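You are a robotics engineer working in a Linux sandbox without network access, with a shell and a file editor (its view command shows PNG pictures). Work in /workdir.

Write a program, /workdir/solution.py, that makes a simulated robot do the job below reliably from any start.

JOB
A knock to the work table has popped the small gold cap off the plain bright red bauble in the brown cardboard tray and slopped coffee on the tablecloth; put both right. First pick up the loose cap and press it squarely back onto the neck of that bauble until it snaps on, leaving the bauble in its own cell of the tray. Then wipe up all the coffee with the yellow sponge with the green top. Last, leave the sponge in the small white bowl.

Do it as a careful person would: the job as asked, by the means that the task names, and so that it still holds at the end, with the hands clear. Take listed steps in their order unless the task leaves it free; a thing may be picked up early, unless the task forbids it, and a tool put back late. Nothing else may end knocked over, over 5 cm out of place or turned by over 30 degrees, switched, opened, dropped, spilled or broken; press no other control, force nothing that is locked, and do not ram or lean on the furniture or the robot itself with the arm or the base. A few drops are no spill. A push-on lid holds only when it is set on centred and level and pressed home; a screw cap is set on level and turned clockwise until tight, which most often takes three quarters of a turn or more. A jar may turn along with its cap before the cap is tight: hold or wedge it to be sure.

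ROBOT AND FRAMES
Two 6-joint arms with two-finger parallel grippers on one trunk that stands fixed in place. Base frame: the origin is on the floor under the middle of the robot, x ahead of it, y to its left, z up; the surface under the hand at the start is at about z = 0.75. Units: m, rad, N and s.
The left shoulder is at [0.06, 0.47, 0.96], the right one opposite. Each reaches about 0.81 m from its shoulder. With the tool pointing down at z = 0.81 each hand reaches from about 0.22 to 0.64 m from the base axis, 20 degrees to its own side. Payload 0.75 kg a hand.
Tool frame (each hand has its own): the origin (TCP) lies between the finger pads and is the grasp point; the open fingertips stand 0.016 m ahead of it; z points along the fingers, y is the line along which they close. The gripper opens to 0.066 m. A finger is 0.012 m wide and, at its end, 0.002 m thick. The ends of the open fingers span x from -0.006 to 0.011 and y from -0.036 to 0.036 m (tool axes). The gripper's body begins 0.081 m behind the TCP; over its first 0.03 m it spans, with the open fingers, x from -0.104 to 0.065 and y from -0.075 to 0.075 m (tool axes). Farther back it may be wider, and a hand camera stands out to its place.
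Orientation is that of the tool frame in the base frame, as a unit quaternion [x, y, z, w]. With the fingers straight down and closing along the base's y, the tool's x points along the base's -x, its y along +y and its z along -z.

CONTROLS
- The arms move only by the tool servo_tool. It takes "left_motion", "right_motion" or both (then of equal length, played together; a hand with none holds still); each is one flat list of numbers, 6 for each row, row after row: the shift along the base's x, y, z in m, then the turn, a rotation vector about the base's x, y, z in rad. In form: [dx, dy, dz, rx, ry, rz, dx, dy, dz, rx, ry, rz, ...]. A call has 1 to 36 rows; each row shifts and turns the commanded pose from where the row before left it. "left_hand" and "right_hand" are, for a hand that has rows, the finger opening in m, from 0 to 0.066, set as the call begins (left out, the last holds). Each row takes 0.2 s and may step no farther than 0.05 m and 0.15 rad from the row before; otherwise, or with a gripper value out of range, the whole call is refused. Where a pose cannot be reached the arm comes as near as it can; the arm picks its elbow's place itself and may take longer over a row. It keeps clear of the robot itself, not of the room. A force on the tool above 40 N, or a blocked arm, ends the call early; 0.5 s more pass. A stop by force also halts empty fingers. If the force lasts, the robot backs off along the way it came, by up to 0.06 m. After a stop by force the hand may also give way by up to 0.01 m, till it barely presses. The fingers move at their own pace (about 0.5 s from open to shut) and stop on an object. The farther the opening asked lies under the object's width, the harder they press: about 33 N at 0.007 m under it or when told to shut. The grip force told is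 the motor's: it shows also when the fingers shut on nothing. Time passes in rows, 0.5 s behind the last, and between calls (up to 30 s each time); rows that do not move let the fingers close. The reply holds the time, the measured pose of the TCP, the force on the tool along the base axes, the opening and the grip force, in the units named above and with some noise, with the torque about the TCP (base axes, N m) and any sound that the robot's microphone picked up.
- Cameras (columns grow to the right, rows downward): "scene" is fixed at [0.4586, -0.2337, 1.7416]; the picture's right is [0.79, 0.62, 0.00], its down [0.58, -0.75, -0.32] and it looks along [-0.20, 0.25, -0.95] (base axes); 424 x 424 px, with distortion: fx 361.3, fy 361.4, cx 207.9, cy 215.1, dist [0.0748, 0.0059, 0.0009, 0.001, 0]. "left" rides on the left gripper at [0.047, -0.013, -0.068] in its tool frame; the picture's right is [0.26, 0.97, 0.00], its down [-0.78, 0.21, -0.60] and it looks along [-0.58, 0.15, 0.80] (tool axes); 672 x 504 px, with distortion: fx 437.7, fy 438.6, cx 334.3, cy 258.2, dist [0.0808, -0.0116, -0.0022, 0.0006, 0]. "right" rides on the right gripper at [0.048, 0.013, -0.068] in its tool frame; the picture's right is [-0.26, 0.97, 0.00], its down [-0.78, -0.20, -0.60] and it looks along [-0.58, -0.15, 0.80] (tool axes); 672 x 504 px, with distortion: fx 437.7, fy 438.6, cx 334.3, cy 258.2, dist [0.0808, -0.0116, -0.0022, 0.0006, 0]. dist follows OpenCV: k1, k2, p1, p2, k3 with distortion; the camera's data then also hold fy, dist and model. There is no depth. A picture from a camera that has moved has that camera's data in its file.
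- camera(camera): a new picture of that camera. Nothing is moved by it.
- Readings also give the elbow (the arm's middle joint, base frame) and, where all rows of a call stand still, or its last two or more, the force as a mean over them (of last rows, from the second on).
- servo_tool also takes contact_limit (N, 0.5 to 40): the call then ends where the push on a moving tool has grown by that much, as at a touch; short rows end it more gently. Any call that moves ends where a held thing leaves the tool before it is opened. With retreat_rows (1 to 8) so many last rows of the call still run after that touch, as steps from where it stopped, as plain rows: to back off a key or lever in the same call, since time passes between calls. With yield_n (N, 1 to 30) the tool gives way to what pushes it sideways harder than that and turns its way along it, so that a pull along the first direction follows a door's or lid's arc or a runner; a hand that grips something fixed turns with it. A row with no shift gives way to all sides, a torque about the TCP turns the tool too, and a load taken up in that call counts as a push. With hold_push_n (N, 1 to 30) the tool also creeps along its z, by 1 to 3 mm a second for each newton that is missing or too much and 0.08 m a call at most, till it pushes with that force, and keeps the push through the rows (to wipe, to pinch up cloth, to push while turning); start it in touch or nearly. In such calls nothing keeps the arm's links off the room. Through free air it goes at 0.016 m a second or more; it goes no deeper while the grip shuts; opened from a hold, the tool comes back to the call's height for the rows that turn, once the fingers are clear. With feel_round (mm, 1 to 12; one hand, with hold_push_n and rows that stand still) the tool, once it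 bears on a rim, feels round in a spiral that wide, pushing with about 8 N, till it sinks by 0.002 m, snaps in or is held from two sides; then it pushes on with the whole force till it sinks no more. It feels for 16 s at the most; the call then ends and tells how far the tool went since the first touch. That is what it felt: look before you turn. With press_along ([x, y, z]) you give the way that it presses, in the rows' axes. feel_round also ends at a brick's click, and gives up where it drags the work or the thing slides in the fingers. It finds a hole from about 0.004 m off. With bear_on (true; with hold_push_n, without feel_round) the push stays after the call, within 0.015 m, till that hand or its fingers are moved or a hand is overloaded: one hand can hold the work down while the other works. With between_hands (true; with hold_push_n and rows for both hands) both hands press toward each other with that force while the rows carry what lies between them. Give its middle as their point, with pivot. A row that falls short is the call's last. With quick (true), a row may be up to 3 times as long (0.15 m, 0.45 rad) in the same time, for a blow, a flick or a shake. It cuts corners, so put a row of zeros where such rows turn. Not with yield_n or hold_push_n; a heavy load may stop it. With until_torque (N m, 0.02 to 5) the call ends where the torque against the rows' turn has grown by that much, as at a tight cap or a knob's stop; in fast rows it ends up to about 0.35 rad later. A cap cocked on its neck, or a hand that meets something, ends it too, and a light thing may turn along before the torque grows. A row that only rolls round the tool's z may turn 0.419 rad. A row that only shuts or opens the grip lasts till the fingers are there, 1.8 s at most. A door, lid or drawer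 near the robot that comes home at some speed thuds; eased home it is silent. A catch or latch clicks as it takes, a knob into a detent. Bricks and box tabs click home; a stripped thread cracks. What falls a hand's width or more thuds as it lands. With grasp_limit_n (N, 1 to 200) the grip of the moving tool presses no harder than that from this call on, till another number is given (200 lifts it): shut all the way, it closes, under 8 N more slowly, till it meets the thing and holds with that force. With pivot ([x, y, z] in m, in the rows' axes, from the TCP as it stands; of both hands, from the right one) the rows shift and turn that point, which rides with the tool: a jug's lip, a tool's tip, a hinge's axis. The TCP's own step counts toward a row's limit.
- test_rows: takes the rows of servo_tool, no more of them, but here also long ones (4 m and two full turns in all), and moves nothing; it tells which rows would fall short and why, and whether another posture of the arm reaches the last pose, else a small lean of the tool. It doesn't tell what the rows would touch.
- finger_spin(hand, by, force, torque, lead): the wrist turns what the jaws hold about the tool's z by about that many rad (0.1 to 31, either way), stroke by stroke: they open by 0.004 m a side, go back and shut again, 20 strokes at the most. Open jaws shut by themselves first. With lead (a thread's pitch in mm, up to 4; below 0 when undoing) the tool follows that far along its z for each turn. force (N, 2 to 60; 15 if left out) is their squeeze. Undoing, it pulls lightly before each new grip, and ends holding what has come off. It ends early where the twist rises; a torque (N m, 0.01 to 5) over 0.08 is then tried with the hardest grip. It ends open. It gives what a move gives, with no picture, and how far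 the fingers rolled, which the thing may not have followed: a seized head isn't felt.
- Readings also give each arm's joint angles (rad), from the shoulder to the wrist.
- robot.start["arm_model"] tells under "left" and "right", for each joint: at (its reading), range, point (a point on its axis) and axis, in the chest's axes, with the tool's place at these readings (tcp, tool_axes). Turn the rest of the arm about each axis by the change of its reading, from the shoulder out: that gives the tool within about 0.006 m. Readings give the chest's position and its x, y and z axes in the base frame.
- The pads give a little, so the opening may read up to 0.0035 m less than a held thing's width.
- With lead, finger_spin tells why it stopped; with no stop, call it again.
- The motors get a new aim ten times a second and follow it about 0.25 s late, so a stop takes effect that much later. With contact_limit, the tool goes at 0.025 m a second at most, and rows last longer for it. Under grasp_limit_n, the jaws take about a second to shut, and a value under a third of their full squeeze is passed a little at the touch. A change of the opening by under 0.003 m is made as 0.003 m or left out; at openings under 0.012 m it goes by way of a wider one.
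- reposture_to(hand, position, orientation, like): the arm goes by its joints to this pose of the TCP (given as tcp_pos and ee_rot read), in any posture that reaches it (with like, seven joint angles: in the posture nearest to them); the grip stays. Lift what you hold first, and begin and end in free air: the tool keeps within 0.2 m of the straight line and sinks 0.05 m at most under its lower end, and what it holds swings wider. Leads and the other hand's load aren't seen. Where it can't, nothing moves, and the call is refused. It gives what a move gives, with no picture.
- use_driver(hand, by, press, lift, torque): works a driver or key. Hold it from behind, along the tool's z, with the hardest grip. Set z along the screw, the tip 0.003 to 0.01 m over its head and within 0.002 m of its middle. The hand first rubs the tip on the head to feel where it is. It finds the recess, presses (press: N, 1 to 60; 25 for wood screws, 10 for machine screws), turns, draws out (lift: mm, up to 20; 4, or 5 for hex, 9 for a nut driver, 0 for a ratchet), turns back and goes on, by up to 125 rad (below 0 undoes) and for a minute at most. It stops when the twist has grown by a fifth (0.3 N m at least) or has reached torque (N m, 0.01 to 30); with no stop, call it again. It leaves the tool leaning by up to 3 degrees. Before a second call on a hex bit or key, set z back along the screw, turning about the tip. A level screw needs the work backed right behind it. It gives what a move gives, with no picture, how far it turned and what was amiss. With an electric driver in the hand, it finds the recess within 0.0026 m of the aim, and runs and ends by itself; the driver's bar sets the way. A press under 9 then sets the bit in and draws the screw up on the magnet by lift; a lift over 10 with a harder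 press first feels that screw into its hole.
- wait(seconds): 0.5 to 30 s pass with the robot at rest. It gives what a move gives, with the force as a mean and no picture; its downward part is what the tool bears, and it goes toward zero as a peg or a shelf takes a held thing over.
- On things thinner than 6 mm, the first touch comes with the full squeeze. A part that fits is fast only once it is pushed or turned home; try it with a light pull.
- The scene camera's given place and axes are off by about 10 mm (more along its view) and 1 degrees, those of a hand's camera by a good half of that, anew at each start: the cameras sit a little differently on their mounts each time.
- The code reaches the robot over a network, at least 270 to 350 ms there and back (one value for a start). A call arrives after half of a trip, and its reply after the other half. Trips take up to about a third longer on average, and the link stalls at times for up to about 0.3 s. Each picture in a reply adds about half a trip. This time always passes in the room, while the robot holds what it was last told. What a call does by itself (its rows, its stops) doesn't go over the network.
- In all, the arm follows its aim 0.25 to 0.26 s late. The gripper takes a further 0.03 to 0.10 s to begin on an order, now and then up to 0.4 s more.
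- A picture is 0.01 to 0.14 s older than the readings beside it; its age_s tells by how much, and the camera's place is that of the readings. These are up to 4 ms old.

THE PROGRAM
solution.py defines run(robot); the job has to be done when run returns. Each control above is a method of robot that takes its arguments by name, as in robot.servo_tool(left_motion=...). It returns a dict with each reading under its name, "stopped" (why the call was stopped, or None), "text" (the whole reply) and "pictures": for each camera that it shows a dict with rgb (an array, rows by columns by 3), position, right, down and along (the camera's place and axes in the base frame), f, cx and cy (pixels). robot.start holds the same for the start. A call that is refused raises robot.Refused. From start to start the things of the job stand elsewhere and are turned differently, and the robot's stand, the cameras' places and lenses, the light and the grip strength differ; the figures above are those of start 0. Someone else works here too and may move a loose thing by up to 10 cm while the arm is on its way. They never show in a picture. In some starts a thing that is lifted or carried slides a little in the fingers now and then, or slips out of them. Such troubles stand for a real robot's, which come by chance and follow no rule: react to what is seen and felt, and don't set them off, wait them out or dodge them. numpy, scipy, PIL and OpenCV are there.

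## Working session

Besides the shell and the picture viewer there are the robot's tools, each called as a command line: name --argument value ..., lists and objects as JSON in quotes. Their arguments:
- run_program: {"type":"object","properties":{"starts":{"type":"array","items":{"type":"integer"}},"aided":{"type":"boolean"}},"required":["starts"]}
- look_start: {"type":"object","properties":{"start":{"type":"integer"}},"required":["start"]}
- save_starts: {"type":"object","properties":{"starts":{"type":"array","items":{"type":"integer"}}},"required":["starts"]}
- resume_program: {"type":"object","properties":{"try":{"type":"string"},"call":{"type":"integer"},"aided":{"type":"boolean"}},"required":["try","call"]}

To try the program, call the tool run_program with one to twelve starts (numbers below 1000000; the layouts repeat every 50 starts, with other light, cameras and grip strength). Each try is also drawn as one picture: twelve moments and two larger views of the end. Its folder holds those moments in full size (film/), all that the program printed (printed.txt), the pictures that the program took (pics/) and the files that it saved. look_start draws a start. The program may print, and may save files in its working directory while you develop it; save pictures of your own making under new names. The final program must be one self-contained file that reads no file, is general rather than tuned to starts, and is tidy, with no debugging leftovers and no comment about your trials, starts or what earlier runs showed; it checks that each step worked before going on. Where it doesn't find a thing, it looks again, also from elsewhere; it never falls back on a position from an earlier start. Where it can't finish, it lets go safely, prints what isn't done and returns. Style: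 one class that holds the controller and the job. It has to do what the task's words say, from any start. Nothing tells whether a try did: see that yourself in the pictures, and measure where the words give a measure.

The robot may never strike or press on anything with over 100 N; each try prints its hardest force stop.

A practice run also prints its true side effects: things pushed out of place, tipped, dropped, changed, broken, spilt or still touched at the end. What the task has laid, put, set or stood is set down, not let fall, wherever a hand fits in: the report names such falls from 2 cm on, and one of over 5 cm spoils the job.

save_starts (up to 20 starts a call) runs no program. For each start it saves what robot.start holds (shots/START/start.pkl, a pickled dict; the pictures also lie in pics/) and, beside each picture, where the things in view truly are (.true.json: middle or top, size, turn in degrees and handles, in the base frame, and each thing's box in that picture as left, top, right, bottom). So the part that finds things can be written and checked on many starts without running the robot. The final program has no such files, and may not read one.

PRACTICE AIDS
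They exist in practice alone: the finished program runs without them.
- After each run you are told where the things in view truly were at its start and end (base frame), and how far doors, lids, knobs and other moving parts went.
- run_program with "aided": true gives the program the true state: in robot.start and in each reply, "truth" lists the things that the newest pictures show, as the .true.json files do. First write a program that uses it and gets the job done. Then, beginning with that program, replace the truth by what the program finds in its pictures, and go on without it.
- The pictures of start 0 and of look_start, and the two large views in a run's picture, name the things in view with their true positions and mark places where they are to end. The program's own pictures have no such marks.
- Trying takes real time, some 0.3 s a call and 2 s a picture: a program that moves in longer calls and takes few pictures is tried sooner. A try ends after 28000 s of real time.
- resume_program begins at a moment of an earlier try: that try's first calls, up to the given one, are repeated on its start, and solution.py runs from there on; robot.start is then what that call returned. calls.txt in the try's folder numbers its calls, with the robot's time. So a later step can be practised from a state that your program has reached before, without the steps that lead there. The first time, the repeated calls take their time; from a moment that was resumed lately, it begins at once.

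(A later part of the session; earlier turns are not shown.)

```bash
cd /workdir && wc -l src/* && cat devx.py && cat build.sh && cat src/00_head.py src/05_init.py
```

```text
   54 src/00_head.py
   48 src/05_init.py
   92 src/10_geom.py
  190 src/15_arm.py
  130 src/20_calib.py
  140 src/25_plan.py
  150 src/30_close.py
   44 src/32_held.py
   59 src/34_sponge_fit.py
   79 src/38_seek.py
  208 src/40_cap.py
  206 src/50_sponge.py
 1400 total
def drive(J,robot):
    J.survey(); J.find_bowl('right'); J.stow_sponge()
#!/bin/bash
cd /workdir; cat src/*.py > job.py; if [ -n "$1" ]; then cat job.py $1 > solution.py; fi
"""Cap the red bauble, wipe up the coffee and leave the sponge in the bowl."""
from itertools import chain, cycle
from types import SimpleNamespace

import cv2
import numpy as np
from scipy.ndimage import binary_fill_holes, gaussian_filter, map_coordinates
from scipy.optimize import least_squares
from scipy.spatial import cKDTree
from scipy.spatial.transform import Rotation

UP = np.array([0.0, 0.0, 1.0])
AHEAD = np.array([1.0, 0.0, 0.0])
NOWHERE = np.zeros(3)
DOWNWARD = np.diag([-1.0, 1.0, -1.0])
JOINTS = [0, 1, 3, 4, 5, 6]
TABLE_Z = 0.75

# The fingers in the tool frame; y counts outward from a pad's face.
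TIP = np.array([0.0036, 0.0, 0.016])
FINGER_EDGES = (
    ((0.0095, 0.0042, 0.0110), (0.0142, 0.0142, -0.0120)),
    ((0.0072, -0.0001, 0.0160), (0.0000, -0.0001, 0.0160)),
    ((-0.0020, 0.0001, 0.0140), (-0.0129, 0.0031, -0.0160)),
)
PLAY = np.array([0.003, 0.015, 0.009, 0.003, 0.005, 0.003])
STIFFNESS = np.array([120.0, 200.0, 260.0, 40.0, 37.0, 40.0])
OPEN = 0.066
REACH = 0.585
TRAVEL_Z = 0.88

CAP_RADIUS = 0.008
CAP_HEIGHT = 0.0085
PETAL_RADIUS = 0.009
PETAL_DROP = 0.003
BALL_RADIUS = 0.030
BALL_Z = 0.784
NECK_RISE = 0.035
CROWN_RISE = 0.033
NECK_RADIUS = 0.0066
BORE_RADIUS = 0.00615
AIMS = [(x, 0.0, 0.0) for x in (-0.0008, -0.0008, -0.0015, 0.0, -0.0008, 0.0007, -0.0022)]
SPONGE = (0.093, 0.0632, 0.032)
SPONGE_CORNER = 0.008
SPONGE_HOLD = 0.008
SQUEEZE = 0.030
OVERHANG = 0.020
BOWL_RADIUS = 0.050
BOWL_HEIGHT = 0.049


class Job:
    """The controller of both arms and the steps of the job."""

    def __init__(self, robot):
        self.robot = robot
        self.now = dict(robot.start)
        self.arms = {hand: self.make_arm(hand) for hand in ("left", "right")}
        self.ball = self.arms["left"].tcp
        self.cap = None
        self.aims = cycle(np.array(AIMS))
        self.table = None
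        self.bowl = None
        self.snapped = False

    def run(self):
        steps = {"the cap is not on the bauble": self.cap_bauble,
                 "the coffee is not all wiped up": self.wipe_up,
                 "the sponge is not in the bowl": self.stow_sponge}
        undone = list(steps)
        try:
            for step in steps.values():
                step()
                undone.pop(0)
        except (RuntimeError, self.robot.Refused) as trouble:
            print(f"Not done: {undone[0]} ({trouble})", *undone[1:], sep="; ")
        else:
            print("Done: the cap is on, the coffee is wiped up and the sponge is in the bowl.")
        self.clear_hands()

    def clear_hands(self):
        """Set down on bare cloth whatever is still held, and stand aside."""
        for hand, arm in self.arms.items():
            if arm.laden:
                self.lose_aim(hand)
                self.set_down(hand, self.pose(hand)[0])
            self.stand_aside(hand)

    def make_arm(self, hand):
        start = self.robot.start
        model, chest = start["arm_model"][hand], np.array(start["chest position"])
        position, axes = self.reading(hand)
        view = self.as_view(start["pictures"][hand])
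        mount = (axes.T @ view.axes, (view.eye - position) @ axes)
        return SimpleNamespace(
            zero=np.array(model["at"])[JOINTS], points=np.array(model["point"])[JOINTS] + chest,
            hinges=self.unit(np.array(model["axis"])[JOINTS]), tcp=np.array(model["tcp"]) + chest,
            tool=Rotation.from_matrix(np.array(model["tool_axes"]).T).as_matrix(),
            aim=(position, axes), lag=np.c_[np.zeros(6), PLAY],
            doubt=np.tile(np.diag([0.008, 0.002]) ** 2, (6, 1, 1)),
            given_mount=mount, mount=mount, mount_views=[], fix=np.eye(3), laden=False)
```

```bash
cd /workdir && cat src/50_sponge.py src/34_sponge_fit.py
```

```text
    # ----------------------------------------------- the coffee and the sponge

    def wipe_up(self):
        """Wipe till the scene camera shows no stain; the bowl is measured first, while the hand can still see."""
        hand = "right"
        self.find_bowl(hand)
        coffee = self.locate(hand, self.spot_coffee, "coffee")[1]
        fix = self.arms[hand].fix
        shift = self.scene_shift(self.spot_coffee(self.survey()), coffee.centre)
        wet = coffee.points
        for _ in range(6):
            self.take_sponge(hand)
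            self.arms[hand].fix = fix
            self.wipe(hand, wet, coffee.points, shift)
            stains = self.spot_stains(self.survey(), coffee.points - shift)
            if self.has_sponge(hand):
                if not stains:
                    return
                wet = np.vstack([stain.points for stain in stains]) + shift
        raise RuntimeError("stains remain")

    def stow_sponge(self):
        hand = "right"
        for _ in range(5):
            self.take_sponge(hand)
            if self.carry_to_bowl(hand):
                self.put_sponge(hand)
                if self.sponge_in_bowl(hand):
                    return
        raise RuntimeError("it would not stay there")

    def scene_shift(self, patches, place):
        """How far a place that a hand has found lies from where the scene camera shows it."""
        shifts = [place - patch.centre for patch in patches if np.linalg.norm(place - patch.centre) < 0.07]
        return shifts[0] if shifts else NOWHERE

    def take_sponge(self, hand):
        """Grip the sponge across its width, low down, so that its underside stays flat."""
        arm, guess = self.arms[hand], None
        if arm.laden and self.has_sponge(hand):
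            return
        if arm.laden and self.now[hand + "_grip_force"] > 3:
            guess = self.set_down(hand, self.pose(hand)[0])
        for _ in range(5):
            self.let_go(hand)
            view, patch = self.locate(hand, self.spot_sponge, "sponge", guess)
            guess, sponge = patch.centre, self.find_sponge(view, patch)
            if sponge and self.straddle(hand, sponge):
                place = self.pose(hand)[0]
                self.grip(hand, SQUEEZE, 200)
                self.grip(hand, SQUEEZE)
                arm.laden = True
                self.move(hand, place + 0.04 * UP, step=0.012)
                if self.has_sponge(hand):
                    table = self.table
                    near = np.linalg.norm(table.points - place, axis=-1) < 0.1
                    table.cloth |= self.widened(table, self.is_green(table.red, table.green, table.blue) & near, 0.012)
                    return
                self.move(hand, place + 0.003 * UP, step=0.012)
        raise RuntimeError("the sponge could not be picked up")

    def across_sponge(self, sponge, ahead):
        """The tool's axes for fingers that point at the sponge's top and close across its width."""
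        return self.swing(UP, sponge.up) @ self.facing(sponge.way * np.sign(sponge.way @ ahead))

    def straddle(self, hand, sponge):
        """Ease the open fingers down the sponge's sides; it barely fits, so a finger that dents it starts again."""
        axes = self.across_sponge(sponge, self.outreach(hand, sponge.centre))
        self.settle(hand, sponge.centre + 0.04 * sponge.up, axes, 0.003, 3)
        aside = 0.0
        for _ in range(6):
            for rise in (0.012, 0.004):
                sponge = self.find_sponge(self.look(hand), sponge)
                if sponge is None:
                    return False
                axes = self.across_sponge(sponge, -axes[:, 0])
                middle = sponge.centre + aside * axes[:, 1]
                for _ in range(6):
                    self.move(hand, middle + rise * sponge.up, axes)
                    if abs((self.pose(hand)[0] - middle) @ axes[:, 1]) < 0.1 * rise:
                        break
            for depth, step in ((0.008, 0.003), (SPONGE[2] - SPONGE_HOLD, 0.005)):
                self.move(hand, middle - depth * sponge.up, axes, step, learn=False)
                dented = self.dents(self.look(hand), middle) > 0.0004
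                if dented.any():
                    break
            else:
                return True
            aside += 0.0005 * (dented @ [-1, 1])
            self.move(hand, middle + 0.014 * sponge.up, axes, 0.005, learn=False)
        return False

    def has_sponge(self, hand):
        """Whether the green top, and no yellow side, shows before and behind the fingers, as when it is held flat."""
        view = self.look(hand)
        colours, hidden = self.colours(view, 2), self.finger_mask(view)

        def share(mask, xs, ys):
            points = [(TIP[0] + x, y, TIP[2] + SPONGE_HOLD - SPONGE[2]) for x in xs for y in ys]
            return self.sample(mask * 1.0, self.pixels(view, view.tcp + np.array(points) @ view.tool.T)).mean()

        ends = [share(self.is_green(*colours), end * np.array([0.012, 0.02, 0.028]), (-0.01, 0, 0.01)) for end in (-1, 1)]
        sides = share(self.is_yellow(*colours) & ~hidden, np.linspace(-0.02, 0.02, 21), np.linspace(-0.02, 0.02, 21))
        return min(ends) > 0.7 and sides < 0.02

    def strokes(self, hand, wet, spill, shift):
        """The way to face and the places to pass, so that the sponge covers what is wet and touches nothing."""
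        table = self.table
        places = table.points + shift
        puddle = np.zeros_like(table.cloth)
        puddle[tuple(np.round((spill - places[0, 0])[:, :2] / table.step).astype(int).T)] = True
        free = np.uint8(~self.widened(table, ~(table.cloth | self.widened(table, puddle, 0.010)), 0.007))
        within_reach = np.linalg.norm(self.outreach(hand, places), axis=-1) < REACH
        middle, plans = wet.mean(0), []
        for angle in np.radians([0, 15, -15, 30, -30, 45, -45, 60, -60, 75, -75, 90]):
            frame = self.turn(angle * UP) @ self.facing(self.outreach(hand, middle)) @ DOWNWARD
            cells = (np.indices((61, 61, 1)).transpose(1, 2, 3, 0)[:, :, 0] - [30, 30, 0]) * table.step
            footprint = np.uint8(np.all(np.abs(cells @ frame) <= np.array(SPONGE) / 2, axis=-1))
            allowed = places[(cv2.erode(free, footprint) > 0) & within_reach]
            if len(allowed):
                low, high = (wet @ frame).min(0), (wet @ frame).max(0)
                lanes = sorted((min(low[0] + 0.028, high[0]), max(high[0] - 0.028, low[0])))
                sweep = np.linspace(low[1] + 0.004, high[1] - 0.004, 7) + np.linspace(-0.008, 0.008, 7)
                wanted = np.array([(lane, across, TABLE_Z) for lane, sense in zip(lanes, (1, -1))
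                                   for across in sweep[::sense]]) @ frame.T
                misses, nearest = cKDTree(allowed).query(wanted)
                plans.append((np.mean(misses) + 0.003 * abs(angle), frame[:, 0], allowed[nearest]))
        if not plans:
            raise RuntimeError("there is no room to wipe")
        return min(plans, key=lambda plan: plan[0])[1:]

    def wipe(self, hand, wet, spill, shift):
        """Rub round over the wet places, twice one way and twice the other."""
        way, places = self.strokes(hand, wet, spill, shift)
        axes, places = self.facing(way), places + (SPONGE_HOLD - 0.004) * UP
        self.travel(hand, places[0] + 0.03 * UP, axes)
        self.move(hand, places[0] + 0.012 * UP, axes)
        for lap in (places, places, places[::-1], places[::-1]):
            stops = [self.pose(hand)[0], *lap, lap[0]]
            way = [place for start, goal in zip(stops, stops[1:])
                   for place in np.linspace(start, goal, 2 + int(np.linalg.norm(goal - start) / 0.009))[1:]]
            if not self.follow(hand, [(place, axes) for place in way], learn=False, rest=False):
                break
        self.move(hand, self.pose(hand)[0] + 0.04 * UP, step=0.012)

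    # ------------------------------------------------------------- the bowl

    def find_bowl(self, hand):
        """Measure the bowl from the very posture in which the sponge will be left, for the readings change with it."""
        guess = None
        for _ in range(4):
            guess = self.locate(hand, self.spot_bowl, "bowl", guess)[1].centre
            self.bowl = SimpleNamespace(centre=guess, fix=self.arms[hand].fix)
            for _ in range(2):
                self.hover_over_bowl(hand)
                rim = self.find_rim(self.look(hand), self.bowl.centre)
                self.bowl.centre = rim.centre
            if rim.score > 0.8:
                break
        self.bowl.shift = self.scene_shift(self.spot_bowl(self.survey()), self.bowl.centre)

    def hover_over_bowl(self, hand):
        """Bring the fingertips above the place where they let the sponge go; gives that place."""
        self.arms[hand].fix = self.bowl.fix
        outward = self.unit(self.outreach(hand, self.bowl.centre))
        seat = self.bowl.centre + OVERHANG * outward + SPONGE_HOLD * UP
        self.travel(hand, seat + 0.04 * UP, self.facing(outward))
        self.settle(hand, seat + 0.016 * UP, self.facing(outward), 0.0015, 4)
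        return seat

    def empty_bowls(self, view):
        """Where the scene camera shows an empty bowl not far from the place last known."""
        places = [bowl.centre + self.bowl.shift for bowl in self.spot_bowl(view) if bowl.score > 0.7]
        return [place for place in places if np.linalg.norm(place - self.bowl.centre) < 0.2]

    def carry_to_bowl(self, hand):
        """Stop short of the bowl and see whether it still stands there; whether the sponge has come along."""
        for _ in range(3):
            outward = self.unit(self.outreach(hand, self.bowl.centre))
            short = np.r_[self.bowl.centre[:2], TRAVEL_Z] - 0.13 * outward
            self.travel(hand, self.beyond(hand, short, 0.24), self.facing(outward))
            places = self.empty_bowls(self.look("scene")) or self.empty_bowls(self.survey())
            if not places or np.linalg.norm(places[0] - self.bowl.centre) < 0.006:
                break
            self.bowl.centre = places[0]
        return self.has_sponge(hand)

    def put_sponge(self, hand):
        """Lay the sponge on the rim, off the middle: it is too long to go in level, but so its inner end sinks in."""
        seat = self.hover_over_bowl(hand)
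        self.move(hand, seat, step=0.005)
        self.let_go(hand)
        self.move(hand, seat + 0.03 * UP + 0.75 * (self.bowl.centre - seat) * [1, 1, 0], step=0.004)

    def sponge_in_bowl(self, hand):
        """Whether the sponge lies at the bowl's place with an end sunk in, and no empty bowl stands beside it."""
        view = self.look_down_at(hand, self.bowl.centre)
        plan = self.plan(view, self.bowl.centre[2] + 0.012)
        colours = plan.red, plan.green, plan.blue
        for patch in self.patches(plan, self.is_green(*colours) | self.is_yellow(*colours), 0.002, 0.004):
            if np.linalg.norm((patch.centre - self.bowl.centre)[:2]) < 0.04:
                top = self.find_sponge(view, patch)
                if top is None or top.up[2] < np.cos(0.3):
                    places = self.empty_bowls(self.survey())
                    return all(np.linalg.norm(place - self.bowl.centre) < 0.03 for place in places)
        return False
    def find_sponge(self, view, guess):
        """The middle and the axes of the sponge's top, fitted to as much of its outline as shows."""
        hidden = self.finger_mask(view)
        spot = self.pixels(view, guess.centre)
        parts = self.blobs(self.is_green(*self.colours(view, 1.2)) & ~hidden, 1500, 7)
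        if not parts:
            return None
        top = np.zeros(hidden.shape, np.uint8)
        top[tuple(min(parts, key=lambda part: np.linalg.norm(part - spot, axis=1).min()).astype(int).T[::-1])] = 1
        outline = max(cv2.findContours(top, cv2.RETR_EXTERNAL, cv2.CHAIN_APPROX_NONE)[0], key=len)[::3, 0] * 1.0
        clear = self.sample(gaussian_filter(hidden * 1.0, 3), outline) < 0.01
        rays = self.rays(view, outline)[clear & self.in_picture(view, outline, 4)]
        level = self.facing(guess.way) @ DOWNWARD

        def misfit(change):
            centre, axes = guess.centre + change[:3], self.turn(change[3:]) @ level
            points = view.eye + rays * ((centre - view.eye) @ axes[:, 2] / (rays @ axes[:, 2]))[:, None]
            beyond = np.abs((points - centre) @ axes)[:, :2] - np.array(SPONGE[:2]) / 2 + SPONGE_CORNER
            gap = np.linalg.norm(np.maximum(beyond, 0), axis=1) + np.minimum(beyond.max(1), 0) - SPONGE_CORNER
            return np.r_[gap / 0.0003, change[3:5] / 0.2]

        if len(rays) < 60:
            return None
        change = np.zeros(6)
        for loss in ("soft_l1", "cauchy"):
            change = least_squares(misfit, change, loss=loss, x_scale=[0.001] * 3 + [0.02] * 3).x
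        if np.mean(np.abs(misfit(change)) < 3) < 0.6:
            return None
        axes = self.turn(change[3:]) @ level
        return SimpleNamespace(centre=guess.centre + change[:3], way=axes[:, 0], up=axes[:, 2])

    def dents(self, view, top):
        """How deeply each finger bends the outline of the sponge's top, on the tool's -y and +y side."""
        along, across = np.arange(-0.030, 0.0301, 0.002), np.arange(0.018, 0.042, 0.0002)
        spine = top + along[:, None, None] * view.tool[:, 0]
        light = np.log(gaussian_filter(view.rgb[..., 0] + 5.0, 1.0))
        fingers = self.finger_mask(view) * 1.0
        depths = np.zeros(2)
        for finger, side in enumerate((-1, 1)):
            spots = self.pixels(view, spine + side * across[:, None] * view.tool[:, 1])
            slope = np.gradient(self.sample(light, spots), axis=1)
            peak = (slope > np.maximum(0.5 * slope.max(1, keepdims=True), 0.1)).argmax(1)
            edge = spots[np.arange(len(along)), peak]
            shows = (peak > 0) & self.in_picture(view, edge, 3) & (self.sample(fingers, edge) == 0)
            ends, near = shows & (np.abs(along) > 0.019), shows & (np.abs(along) < 0.015)
            if ends.sum() >= 4 and near.any():
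                line = np.polyval(np.polyfit(along[ends], across[peak][ends], 1), along)
                depths[finger] = np.mean((line - across[peak])[near])
        return depths

    def find_rim(self, view, guess):
        """The middle of the thin bright ring that the bowl's rim makes, seen from close by."""
        grey = gaussian_filter(view.rgb[..., 1] * 1.0, 1.5)
        ridge = np.clip(grey - gaussian_filter(grey, 5), -4, 4) * ~self.finger_mask(view)
        places = guess + (np.indices((37, 37, 15)).reshape(3, -1).T - [18, 18, 7]) * [0.001, 0.001, 0.002]
        spots = self.pixels(view, places[:, None] + self.ring(NOWHERE, UP, BOWL_RADIUS - 0.0008, 90))
        scores = np.mean(self.sample(ridge, spots) * self.in_picture(view, spots), axis=1)
        return SimpleNamespace(centre=places[scores.argmax()], score=scores.max())
```

```bash
cd /workdir && cat src/10_geom.py src/15_arm.py src/20_calib.py
```

```text
    # ------------------------------------------------------------ geometry

    @staticmethod
    def turn(vector):
        return Rotation.from_rotvec(vector).as_matrix()

    @staticmethod
    def turn_of(matrix):
        return Rotation.from_matrix(matrix).as_rotvec()

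    @staticmethod
    def unit(vector):
        vector = np.asarray(vector, float)
        return vector / np.maximum(np.linalg.norm(vector, axis=-1, keepdims=True), 1e-12)

    def swing(self, source, goal):
        """The shortest turn that takes one direction to another."""
        source, goal = self.unit(source), self.unit(goal)
        axis = np.cross(source, goal)
        return self.turn(self.unit(axis) * np.arctan2(np.linalg.norm(axis), source @ goal))

    def ring(self, centre, axis, radius, count=48):
        angle = np.linspace(0, 2 * np.pi, count, endpoint=False)
        flat = np.c_[np.cos(angle), np.sin(angle), np.zeros(count)]
        return centre + radius * flat @ self.swing(UP, axis).T

    @staticmethod
    def as_view(picture):
        lens = np.array([[picture["f"], 0, picture["cx"]],
                         [0, picture.get("fy", picture["f"]), picture["cy"]], [0, 0, 1.0]])
        axes = np.array([picture["right"], picture["down"], picture["along"]], float).T
        return SimpleNamespace(rgb=np.asarray(picture["rgb"]), lens=lens,
                               dist=np.array(picture.get("dist", np.zeros(5)), float),
                               axes=Rotation.from_matrix(axes).as_matrix(),
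                               eye=np.array(picture["position"], float))

    @staticmethod
    def pixels(view, points):
        local = (np.asarray(points, float) - view.eye) @ view.axes
        depth = np.maximum(local[..., 2], 1e-3)
        x, y = np.clip(local[..., 0] / depth, -2, 2), np.clip(local[..., 1] / depth, -2, 2)
        k1, k2, p1, p2, k3 = view.dist
        r2 = x * x + y * y
        bounded = np.minimum(r2, 2.0)
        gain = 1 + bounded * (k1 + bounded * (k2 + bounded * k3))
        bent = np.stack([x * gain + 2 * p1 * x * y + p2 * (r2 + 2 * x * x),
                         y * gain + 2 * p2 * x * y + p1 * (r2 + 2 * y * y)], -1)
        return bent * np.diag(view.lens)[:2] + view.lens[:2, 2]

    def rays(self, view, pixels):
        flat = cv2.undistortPoints(np.array(pixels, float).reshape(-1, 1, 2), view.lens, view.dist)[:, 0]
        return self.unit(np.c_[flat, np.ones(len(flat))]) @ view.axes.T

    def on_plane(self, view, pixels, height):
        rays = self.rays(view, pixels)
        return view.eye + rays * (height - view.eye[2]) / np.minimum(rays[:, 2:], -1e-3)

    @staticmethod
    def sample(image, pixels):
        return map_coordinates(image, [pixels[..., 1], pixels[..., 0]], order=1, mode="nearest")

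    @staticmethod
    def in_picture(view, pixels, margin=0):
        rows, columns = view.rgb.shape[:2]
        return np.all((pixels >= margin) & (pixels <= [columns - 1 - margin, rows - 1 - margin]), axis=-1)

    def seek_edges(self, image, pixels, normals, reach):
        """Where the image rises most steeply along each normal, and how steeply."""
        steps = np.arange(-reach - 1.5, reach + 1.51, 0.25)
        profile = self.sample(image, pixels[:, None] + steps[None, :, None] * normals[:, None])
        slope = np.gradient(profile, 0.25, axis=1)
        peak = np.where(np.abs(steps) <= reach, slope, -np.inf).argmax(1)
        steepest = slope[np.arange(len(peak)), peak]
        weight = np.maximum(slope - 0.5 * steepest[:, None], 0) * (np.abs(steps - steps[peak, None]) <= 1.5)
        offset = (weight * steps).sum(1) / np.maximum(weight.sum(1), 1e-9)
        return pixels + offset[:, None] * normals, steepest

    def outward(self, outline):
        """The outward normals of a closed, convex outline."""
        along = np.roll(outline, -1, 0) - np.roll(outline, 1, 0)
        normals = self.unit(along[:, ::-1] * [1, -1])
        return normals * np.sign(np.sum(normals * (outline - outline.mean(0))))

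    @staticmethod
    def blobs(mask, least, gap=3):
        """The connected parts of a mask as lists of pixels, the largest first."""
        kernel = cv2.getStructuringElement(cv2.MORPH_ELLIPSE, (gap, gap))
        joined = cv2.morphologyEx(mask.astype(np.uint8), cv2.MORPH_CLOSE, kernel)
        count, labels, stats, _ = cv2.connectedComponentsWithStats(joined)
        order = sorted(range(1, count), key=lambda i: -stats[i, 4])
        return [np.argwhere(labels == i)[:, ::-1].astype(float) for i in order if stats[i, 4] >= least]

    # ------------------------------------------------------------- the arms

    def reading(self, hand):
        return (np.array(self.now[hand + "_tcp_pos"], float),
                Rotation.from_quat(self.now[hand + "_ee_rot"]).as_matrix())

    def pose(self, hand):
        """The fingertips' middle and the tool's axes, with the lean that the camera has shown."""
        position, axes = self.reading(hand)
        axes = self.arms[hand].fix @ axes
        return position + axes @ TIP, axes

    def opening(self, hand):
        return self.now[hand + "_grip_width"]

    def forward(self, arm, angles):
        rotation, shift, hinges, points = np.eye(3), np.zeros(3), [], []
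        for hinge, point, angle in zip(arm.hinges, arm.points, angles - arm.zero):
            hinge, point = rotation @ hinge, rotation @ point + shift
            step = self.turn(hinge * angle)
            rotation, shift = step @ rotation, step @ (shift - point) + point
            hinges.append(hinge)
            points.append(point)
        position = rotation @ arm.tcp + shift
        jacobian = np.vstack([np.cross(hinges, position - np.array(points)).T, np.array(hinges).T])
        return position, rotation @ arm.tool, jacobian

    def inverse(self, arm, position, axes, angles):
        for _ in range(12):
            here, facing, jacobian = self.forward(arm, angles)
            error = np.r_[position - here, self.turn_of(axes @ facing.T)]
            if np.abs(error).max() < 1e-6:
                break
            step = np.linalg.solve(jacobian.T @ jacobian + 1e-6 * np.eye(6), jacobian.T @ error)
            angles = angles + np.clip(step, -0.3, 0.3)
        return angles

    def joints(self, hand):
        coarse = np.array(self.now[hand + "_joint angles"], float)[JOINTS]
        return self.inverse(self.arms[hand], *self.reading(hand), coarse)

    def send(self, hand, aims, **options):
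        """Play a list of commanded poses; False if the robot ended the call early."""
        arm = self.arms[hand]
        rows = []
        for position, axes in aims:
            step = np.r_[position - arm.aim[0], self.turn_of(axes @ arm.aim[1].T)]
            parts = 1 + int(max(np.linalg.norm(step[:3]) / 0.049, np.linalg.norm(step[3:]) / 0.148))
            rows += [step / parts] * parts
            arm.aim = (position, axes)
        for first in range(0, len(rows), 36):
            motion = [float(value) for value in np.ravel(rows[first:first + 36])]
            self.now.update(self.robot.servo_tool(**{hand + "_motion": motion}, **options))
            self.snapped |= "snap" in self.now["text"].partition("heard:")[2]
            if self.now["stopped"]:
                self.lose_aim(hand)
                return False
        return True

    def lose_aim(self, hand):
        """After a stop the commanded pose is known only to lie near the tool."""
        arm = self.arms[hand]
        arm.aim = self.forward(arm, self.joints(hand) + arm.lag[:, 0])[:2]
        arm.doubt[:, 0, 0] += 0.012 ** 2

    def steer(self, hand, path, learn=True, rest=True, **options):
        """Lead the joints along a path, each command ahead of its joint by that joint's friction."""
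        arm = self.arms[hand]
        first = before = self.joints(hand)
        lead, aims = np.zeros(6), []
        for angles in path:
            lead, before = np.clip(lead + (angles - before) / 0.0007, -1, 1), angles
            aims.append(self.forward(arm, angles + arm.lag[:, 0] + lead * arm.lag[:, 1])[:2])
        if rest:
            aims += [aims[-1]] * 3 + [self.forward(arm, path[-1] + arm.lag[:, 0])[:2]]
        if not self.send(hand, aims, **options):
            return False
        travel = np.abs(path[-1] - first).max()
        arm.doubt += np.diag([0.0002 + 0.03 * travel, 0.0001 + 0.002 * travel]) ** 2
        for joint, miss in enumerate(path[-1] - self.joints(hand)):
            if learn and rest and abs(lead[joint]) > 0.9 and abs(miss) < 0.1:
                sense, doubt = np.array([1.0, lead[joint]]), arm.doubt[joint]
                gain = doubt @ sense / (sense @ doubt @ sense + (0.0018 + 0.01 * travel) ** 2)
                arm.lag[joint] += gain * miss
                doubt -= np.outer(gain, sense @ doubt)
        arm.lag = np.c_[np.clip(arm.lag[:, 0], -0.08, 0.08), np.clip(arm.lag[:, 1], 0.3 * PLAY, 1.8 * PLAY)]
        return True

    def follow(self, hand, poses, **options):
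        arm, path = self.arms[hand], [self.joints(hand)]
        for tip, axes in poses:
            path.append(self.inverse(arm, tip - axes @ TIP, arm.fix.T @ axes, path[-1]))
        return self.steer(hand, path[1:], **options)

    def line(self, start, goal, step):
        """Poses along a straight way that begins and ends gently."""
        shift, turn = goal[0] - start[0], self.turn_of(goal[1] @ start[1].T)
        count = 2 + int(max(np.linalg.norm(shift) / step, np.linalg.norm(turn) / 0.09))
        shares = (1 - np.cos(np.pi * np.arange(1, count + 1) / count)) / 2
        return [(start[0] + share * shift, self.turn(share * turn) @ start[1]) for share in shares]

    def move(self, hand, tip, axes=None, step=0.025, **options):
        start = self.pose(hand)
        goal = (np.array(tip, float), start[1] if axes is None else axes)
        return self.follow(hand, self.line(start, goal, step), **options)

    def settle(self, hand, tip, axes, tolerance, tries=5, **options):
        """Move again and again till the fingertips rest near enough to a place."""
        for _ in range(tries):
            if not self.move(hand, tip, axes, **options):
                return False
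            if np.linalg.norm(self.pose(hand)[0] - tip) < tolerance:
                break
        return True

    def travel(self, hand, tip, axes=DOWNWARD, **options):
        """Go up, across above everything on the table, and down."""
        start, goal = self.pose(hand), (np.array(tip, float), axes)
        if np.linalg.norm((goal[0] - start[0])[:2]) < 0.02:
            return self.move(hand, *goal, **options)
        corners = [(np.r_[place[:2], max(place[2], TRAVEL_Z)], facing) for place, facing in (start, goal)]
        stops = [start] + corners + [goal]
        legs = [leg for leg in zip(stops, stops[1:]) if np.linalg.norm(leg[0][0] - leg[1][0]) > 0]
        return self.follow(hand, [pose for leg in legs for pose in self.line(*leg, 0.025)], **options)

    def point(self, hand, offset):
        """The place of a point that rides with the fingertips, and how each joint moves it."""
        arm = self.arms[hand]
        position, axes, jacobian = self.forward(arm, self.joints(hand))
        lever = arm.fix @ axes @ (TIP + offset)
        return position + lever, jacobian[:3] + np.cross(jacobian[3:].T, lever).T

    def dip(self, hand, offset, height, learn=False, **options):
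        """Raise or lower a point by the shoulder alone, so that friction holds the other joints still."""
        angles = self.joints(hand)
        place, jacobian = self.point(hand, offset)
        change = np.eye(6)[1] * (height - place[2]) / jacobian[2, 1]
        return self.steer(hand, [angles + share * change for share in (0.25, 0.5, 0.75, 1)], learn=learn, **options)

    def press(self, hand, force):
        """Push against a force: each joint is asked for as much more as its share of that force bends it."""
        arm = self.arms[hand]
        bend = -force @ self.point(hand, NOWHERE)[1] / STIFFNESS
        bend[1] += arm.lag[1, 1] if force.any() else 0
        goal = self.forward(arm, self.joints(hand) + arm.lag[:, 0] + bend)[:2]
        return self.send(hand, self.line(arm.aim, goal, 1.0))

    def outreach(self, hand, place):
        """The level way from the shoulder to a place."""
        return (place - self.arms[hand].points[1]) * [1, 1, 0]

    def within(self, hand, place, reach):
        way = self.outreach(hand, place)
        return place - self.unit(way) * max(np.linalg.norm(way) - reach, 0)

    def beyond(self, hand, place, reach):
        way = self.outreach(hand, place)
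        return place + self.unit(way) * max(reach - np.linalg.norm(way), 0)

    def grip(self, hand, opening, force=None):
        options = {hand + "_hand": float(opening)}
        if force:
            options["grasp_limit_n"] = force
        self.send(hand, [self.arms[hand].aim] * (7 if force else 3), **options)
        return self.opening(hand)

    def let_go(self, hand, opening=OPEN):
        self.grip(hand, opening)
        self.arms[hand].laden = False

    def look(self, camera):
        return self.placed(self.robot.camera(camera=camera)["pictures"][camera], camera)

    def placed(self, picture, camera):
        """A picture with the best known place of its camera."""
        view = self.as_view(picture)
        if camera in self.arms:
            axes, eye = self.arms[camera].given_mount
            view.read_tool = view.axes @ axes.T
            view.tcp = view.eye - view.read_tool @ eye
            view.opening = self.opening(camera)
            self.relocate(view, camera)
        return view

    def relocate(self, view, hand):
        arm = self.arms[hand]
        view.tool = arm.fix @ view.read_tool
        view.axes = view.tool @ arm.mount[0]
        view.eye = view.tcp + view.tool @ arm.mount[1]

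    # --------------------------------------------------------- calibration

    def finger_edges(self, opening, count=16):
        """Points on the fingers' outlines in the tool frame, and the way that each edge runs."""
        points, ways = [], []
        for side in (-1, 1):
            for (start, end), sense in zip(FINGER_EDGES, (-1, 1, 1)):
                edge = (np.linspace(start, end, count) + [0, opening / 2, 0]) * [1, side, 1]
                points.append(edge)
                ways.append(np.tile(self.unit(edge[-1] - edge[0]) * sense * side, (count, 1)))
        return np.vstack(points), np.vstack(ways)

    def fit_mount(self, views, axes, eye):
        """The place of a hand camera in its tool frame, from the dark fingers in its pictures."""
        greys = [gaussian_filter(view.rgb.mean(2), 0.7) for view in views]
        edges = [self.finger_edges(view.opening) for view in views]

        def camera(error):
            return SimpleNamespace(lens=views[0].lens, dist=views[0].dist,
                                   axes=self.turn(error[:3]) @ axes, eye=eye + error[3:])

        def outline(error, points, ways):
            spots = self.pixels(camera(error), points)
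            along = self.unit(self.pixels(camera(error), points + 1e-4 * ways) - spots)
            return spots, along[:, ::-1] * [-1, 1]

        error = np.zeros(6)
        for step, span, gap in ((0.0015, 13, 5.0), (0.0005, 4, 2.5)):
            shifts = error[3:] + step * (np.indices((2 * span + 1,) * 3).reshape(3, -1).T - span)
            score = -np.sum((shifts / 0.006) ** 2, axis=1) * 0.002
            for grey, (points, ways) in zip(greys, edges):
                shade = gaussian_filter(np.log(np.clip(grey, 45, 110)), gap / 2)
                normals = outline(error, points[::3], ways[::3])[1]
                spots = self.pixels(camera(np.zeros(6)), points[::3] - shifts[:, None])
                rise = self.sample(shade, spots + gap * normals) - self.sample(shade, spots - gap * normals)
                score += rise.mean(1) / len(views)
            error[3:] = shifts[score.argmax()]
        for reach in (5, 3, 2):
            found = []
            for grey, (points, ways) in zip(greys, edges):
                spots, normals = outline(error, points, ways)
                spots, steep = self.seek_edges(grey, spots, normals, reach)
                keep = steep > 8
                found.append((points[keep], spots[keep], normals[keep]))
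            points, spots, normals = (np.vstack(part) for part in zip(*found))

            def misfit(guess):
                off = np.sum((self.pixels(camera(guess), points) - spots) * normals, axis=1)
                return np.r_[off, guess[:3] * 40, guess[3:] * 20]

            error = least_squares(misfit, error, loss="soft_l1", f_scale=0.3, x_scale=0.005).x
        share = np.sum(np.abs(misfit(error)[:-6]) < 0.7) / sum(len(edge[0]) for edge in edges)
        return camera(error).axes, camera(error).eye, share

    def learn_mount(self, hand, view):
        """Refine the camera's place on its hand with one more picture of the empty fingers."""
        arm = self.arms[hand]
        if len(arm.mount_views) < 3 and not arm.laden:
            arm.mount_views.append(view)
            axes, eye, share = self.fit_mount(arm.mount_views, *arm.given_mount)
            if share > 0.3:
                arm.mount = (axes, eye)
            else:
                arm.mount_views.pop()
            self.relocate(view, hand)

    def learn_lean(self, hand, view):
        """Correct the tool's read orientation by the upright and level edges in a picture."""
        vertical = self.find_vertical(view)
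        if vertical and vertical.doubt < 0.015:
            self.arms[hand].fix = self.swing(vertical.up, UP) @ self.arms[hand].fix
            self.relocate(view, hand)

    def finger_mask(self, view, margin=4):
        """The pixels that the hand's own fingers may hide."""
        mask = np.zeros(view.rgb.shape[:2], np.uint8)
        corners = []
        for (start, end) in (FINGER_EDGES[0], FINGER_EDGES[2]):
            start, end = np.array(start), np.array(end)
            corners += [start + (end - start) * (z - start[2]) / (end[2] - start[2]) for z in (TIP[2], -0.045)]
        corners += [corners[0] * [1, 0, 1], corners[1] * [1, 0.2, 1], corners[3] + [0, 0.03, 0]]
        corners = np.array(corners)
        corners = np.linspace(corners[:, None], corners[None], 12).reshape(-1, 3)
        for side in (-1, 1):
            points = (corners + [0, view.opening / 2, 0]) * [1, side, 1]
            spots = self.pixels(view, view.tcp + points @ view.tool.T)
            cv2.fillConvexPoly(mask, cv2.convexHull(np.round(spots).astype(np.int32)), 1)
        return cv2.dilate(mask, np.ones((2 * margin + 1,) * 2, np.uint8)) > 0

    def find_vertical(self, view):
        """The true upward direction in the view's frame, from the edges of box-shaped things."""
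        grey = cv2.undistort(cv2.cvtColor(view.rgb, cv2.COLOR_RGB2GRAY), view.lens, view.dist)
        clear = cv2.undistort(np.uint8(~self.finger_mask(view)), view.lens, view.dist)
        clear = cv2.erode(clear, np.ones((9, 9), np.uint8), borderValue=0) * 1.0
        grey = (255 * np.sqrt(cv2.GaussianBlur(grey, (0, 0), 0.6) / 255.0)).astype(np.uint8)
        lines = cv2.createLineSegmentDetector().detect(grey)[0]
        if lines is None:
            return None
        ends = lines.reshape(-1, 2, 2).astype(float)
        length = np.linalg.norm(ends[:, 1] - ends[:, 0], axis=1)
        keep = (length > 22) & (self.sample(clear, ends.mean(1)) == 1)
        ends, length = ends[keep], length[keep]
        if len(ends) < 8:
            return None
        rays = np.concatenate([(ends - view.lens[:2, 2]) / np.diag(view.lens)[:2], np.ones((len(ends), 2, 1))], 2)
        normals = self.unit(np.cross(rays[:, 0], rays[:, 1])) @ view.axes.T
        middles = self.unit(rays.mean(1)) @ view.axes.T
        noise = np.hypot(0.003, 0.3 / length)

        def misfits(frames):
            lever = np.sqrt(np.maximum(1 - (middles @ frames) ** 2, 0.02))
            return np.min(np.abs(normals @ frames) / lever, axis=-1)

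        tilts = np.radians(np.indices((17, 17)).reshape(2, -1).T - 8.0)
        tilts = self.turn(np.c_[tilts, np.zeros(len(tilts))])
        best = []
        for yaw in np.radians(np.arange(90.0)):
            frames = tilts @ self.turn(UP * yaw)
            score = np.exp(-0.5 * (misfits(frames) / np.hypot(noise, 0.008)) ** 2) @ length
            best.append((score.max(), frames[score.argmax()]))
        frame = max(best, key=lambda item: item[0])[1]
        fit = least_squares(lambda turn: misfits(self.turn(turn) @ frame) / noise, np.zeros(3),
                            loss="arctan", f_scale=1.5, x_scale=0.01)
        frame = self.turn(fit.x) @ frame
        agree = misfits(frame) < 2 * noise
        family = np.argmin(np.abs(normals @ frame), axis=1)
        slopes = (np.cross(frame.T[family], normals) / noise[:, None])[agree]
        doubt = np.sqrt(np.trace(np.linalg.inv(slopes.T @ slopes + np.eye(3))[:2, :2]))
        return SimpleNamespace(up=frame[:, 2], doubt=doubt)
```

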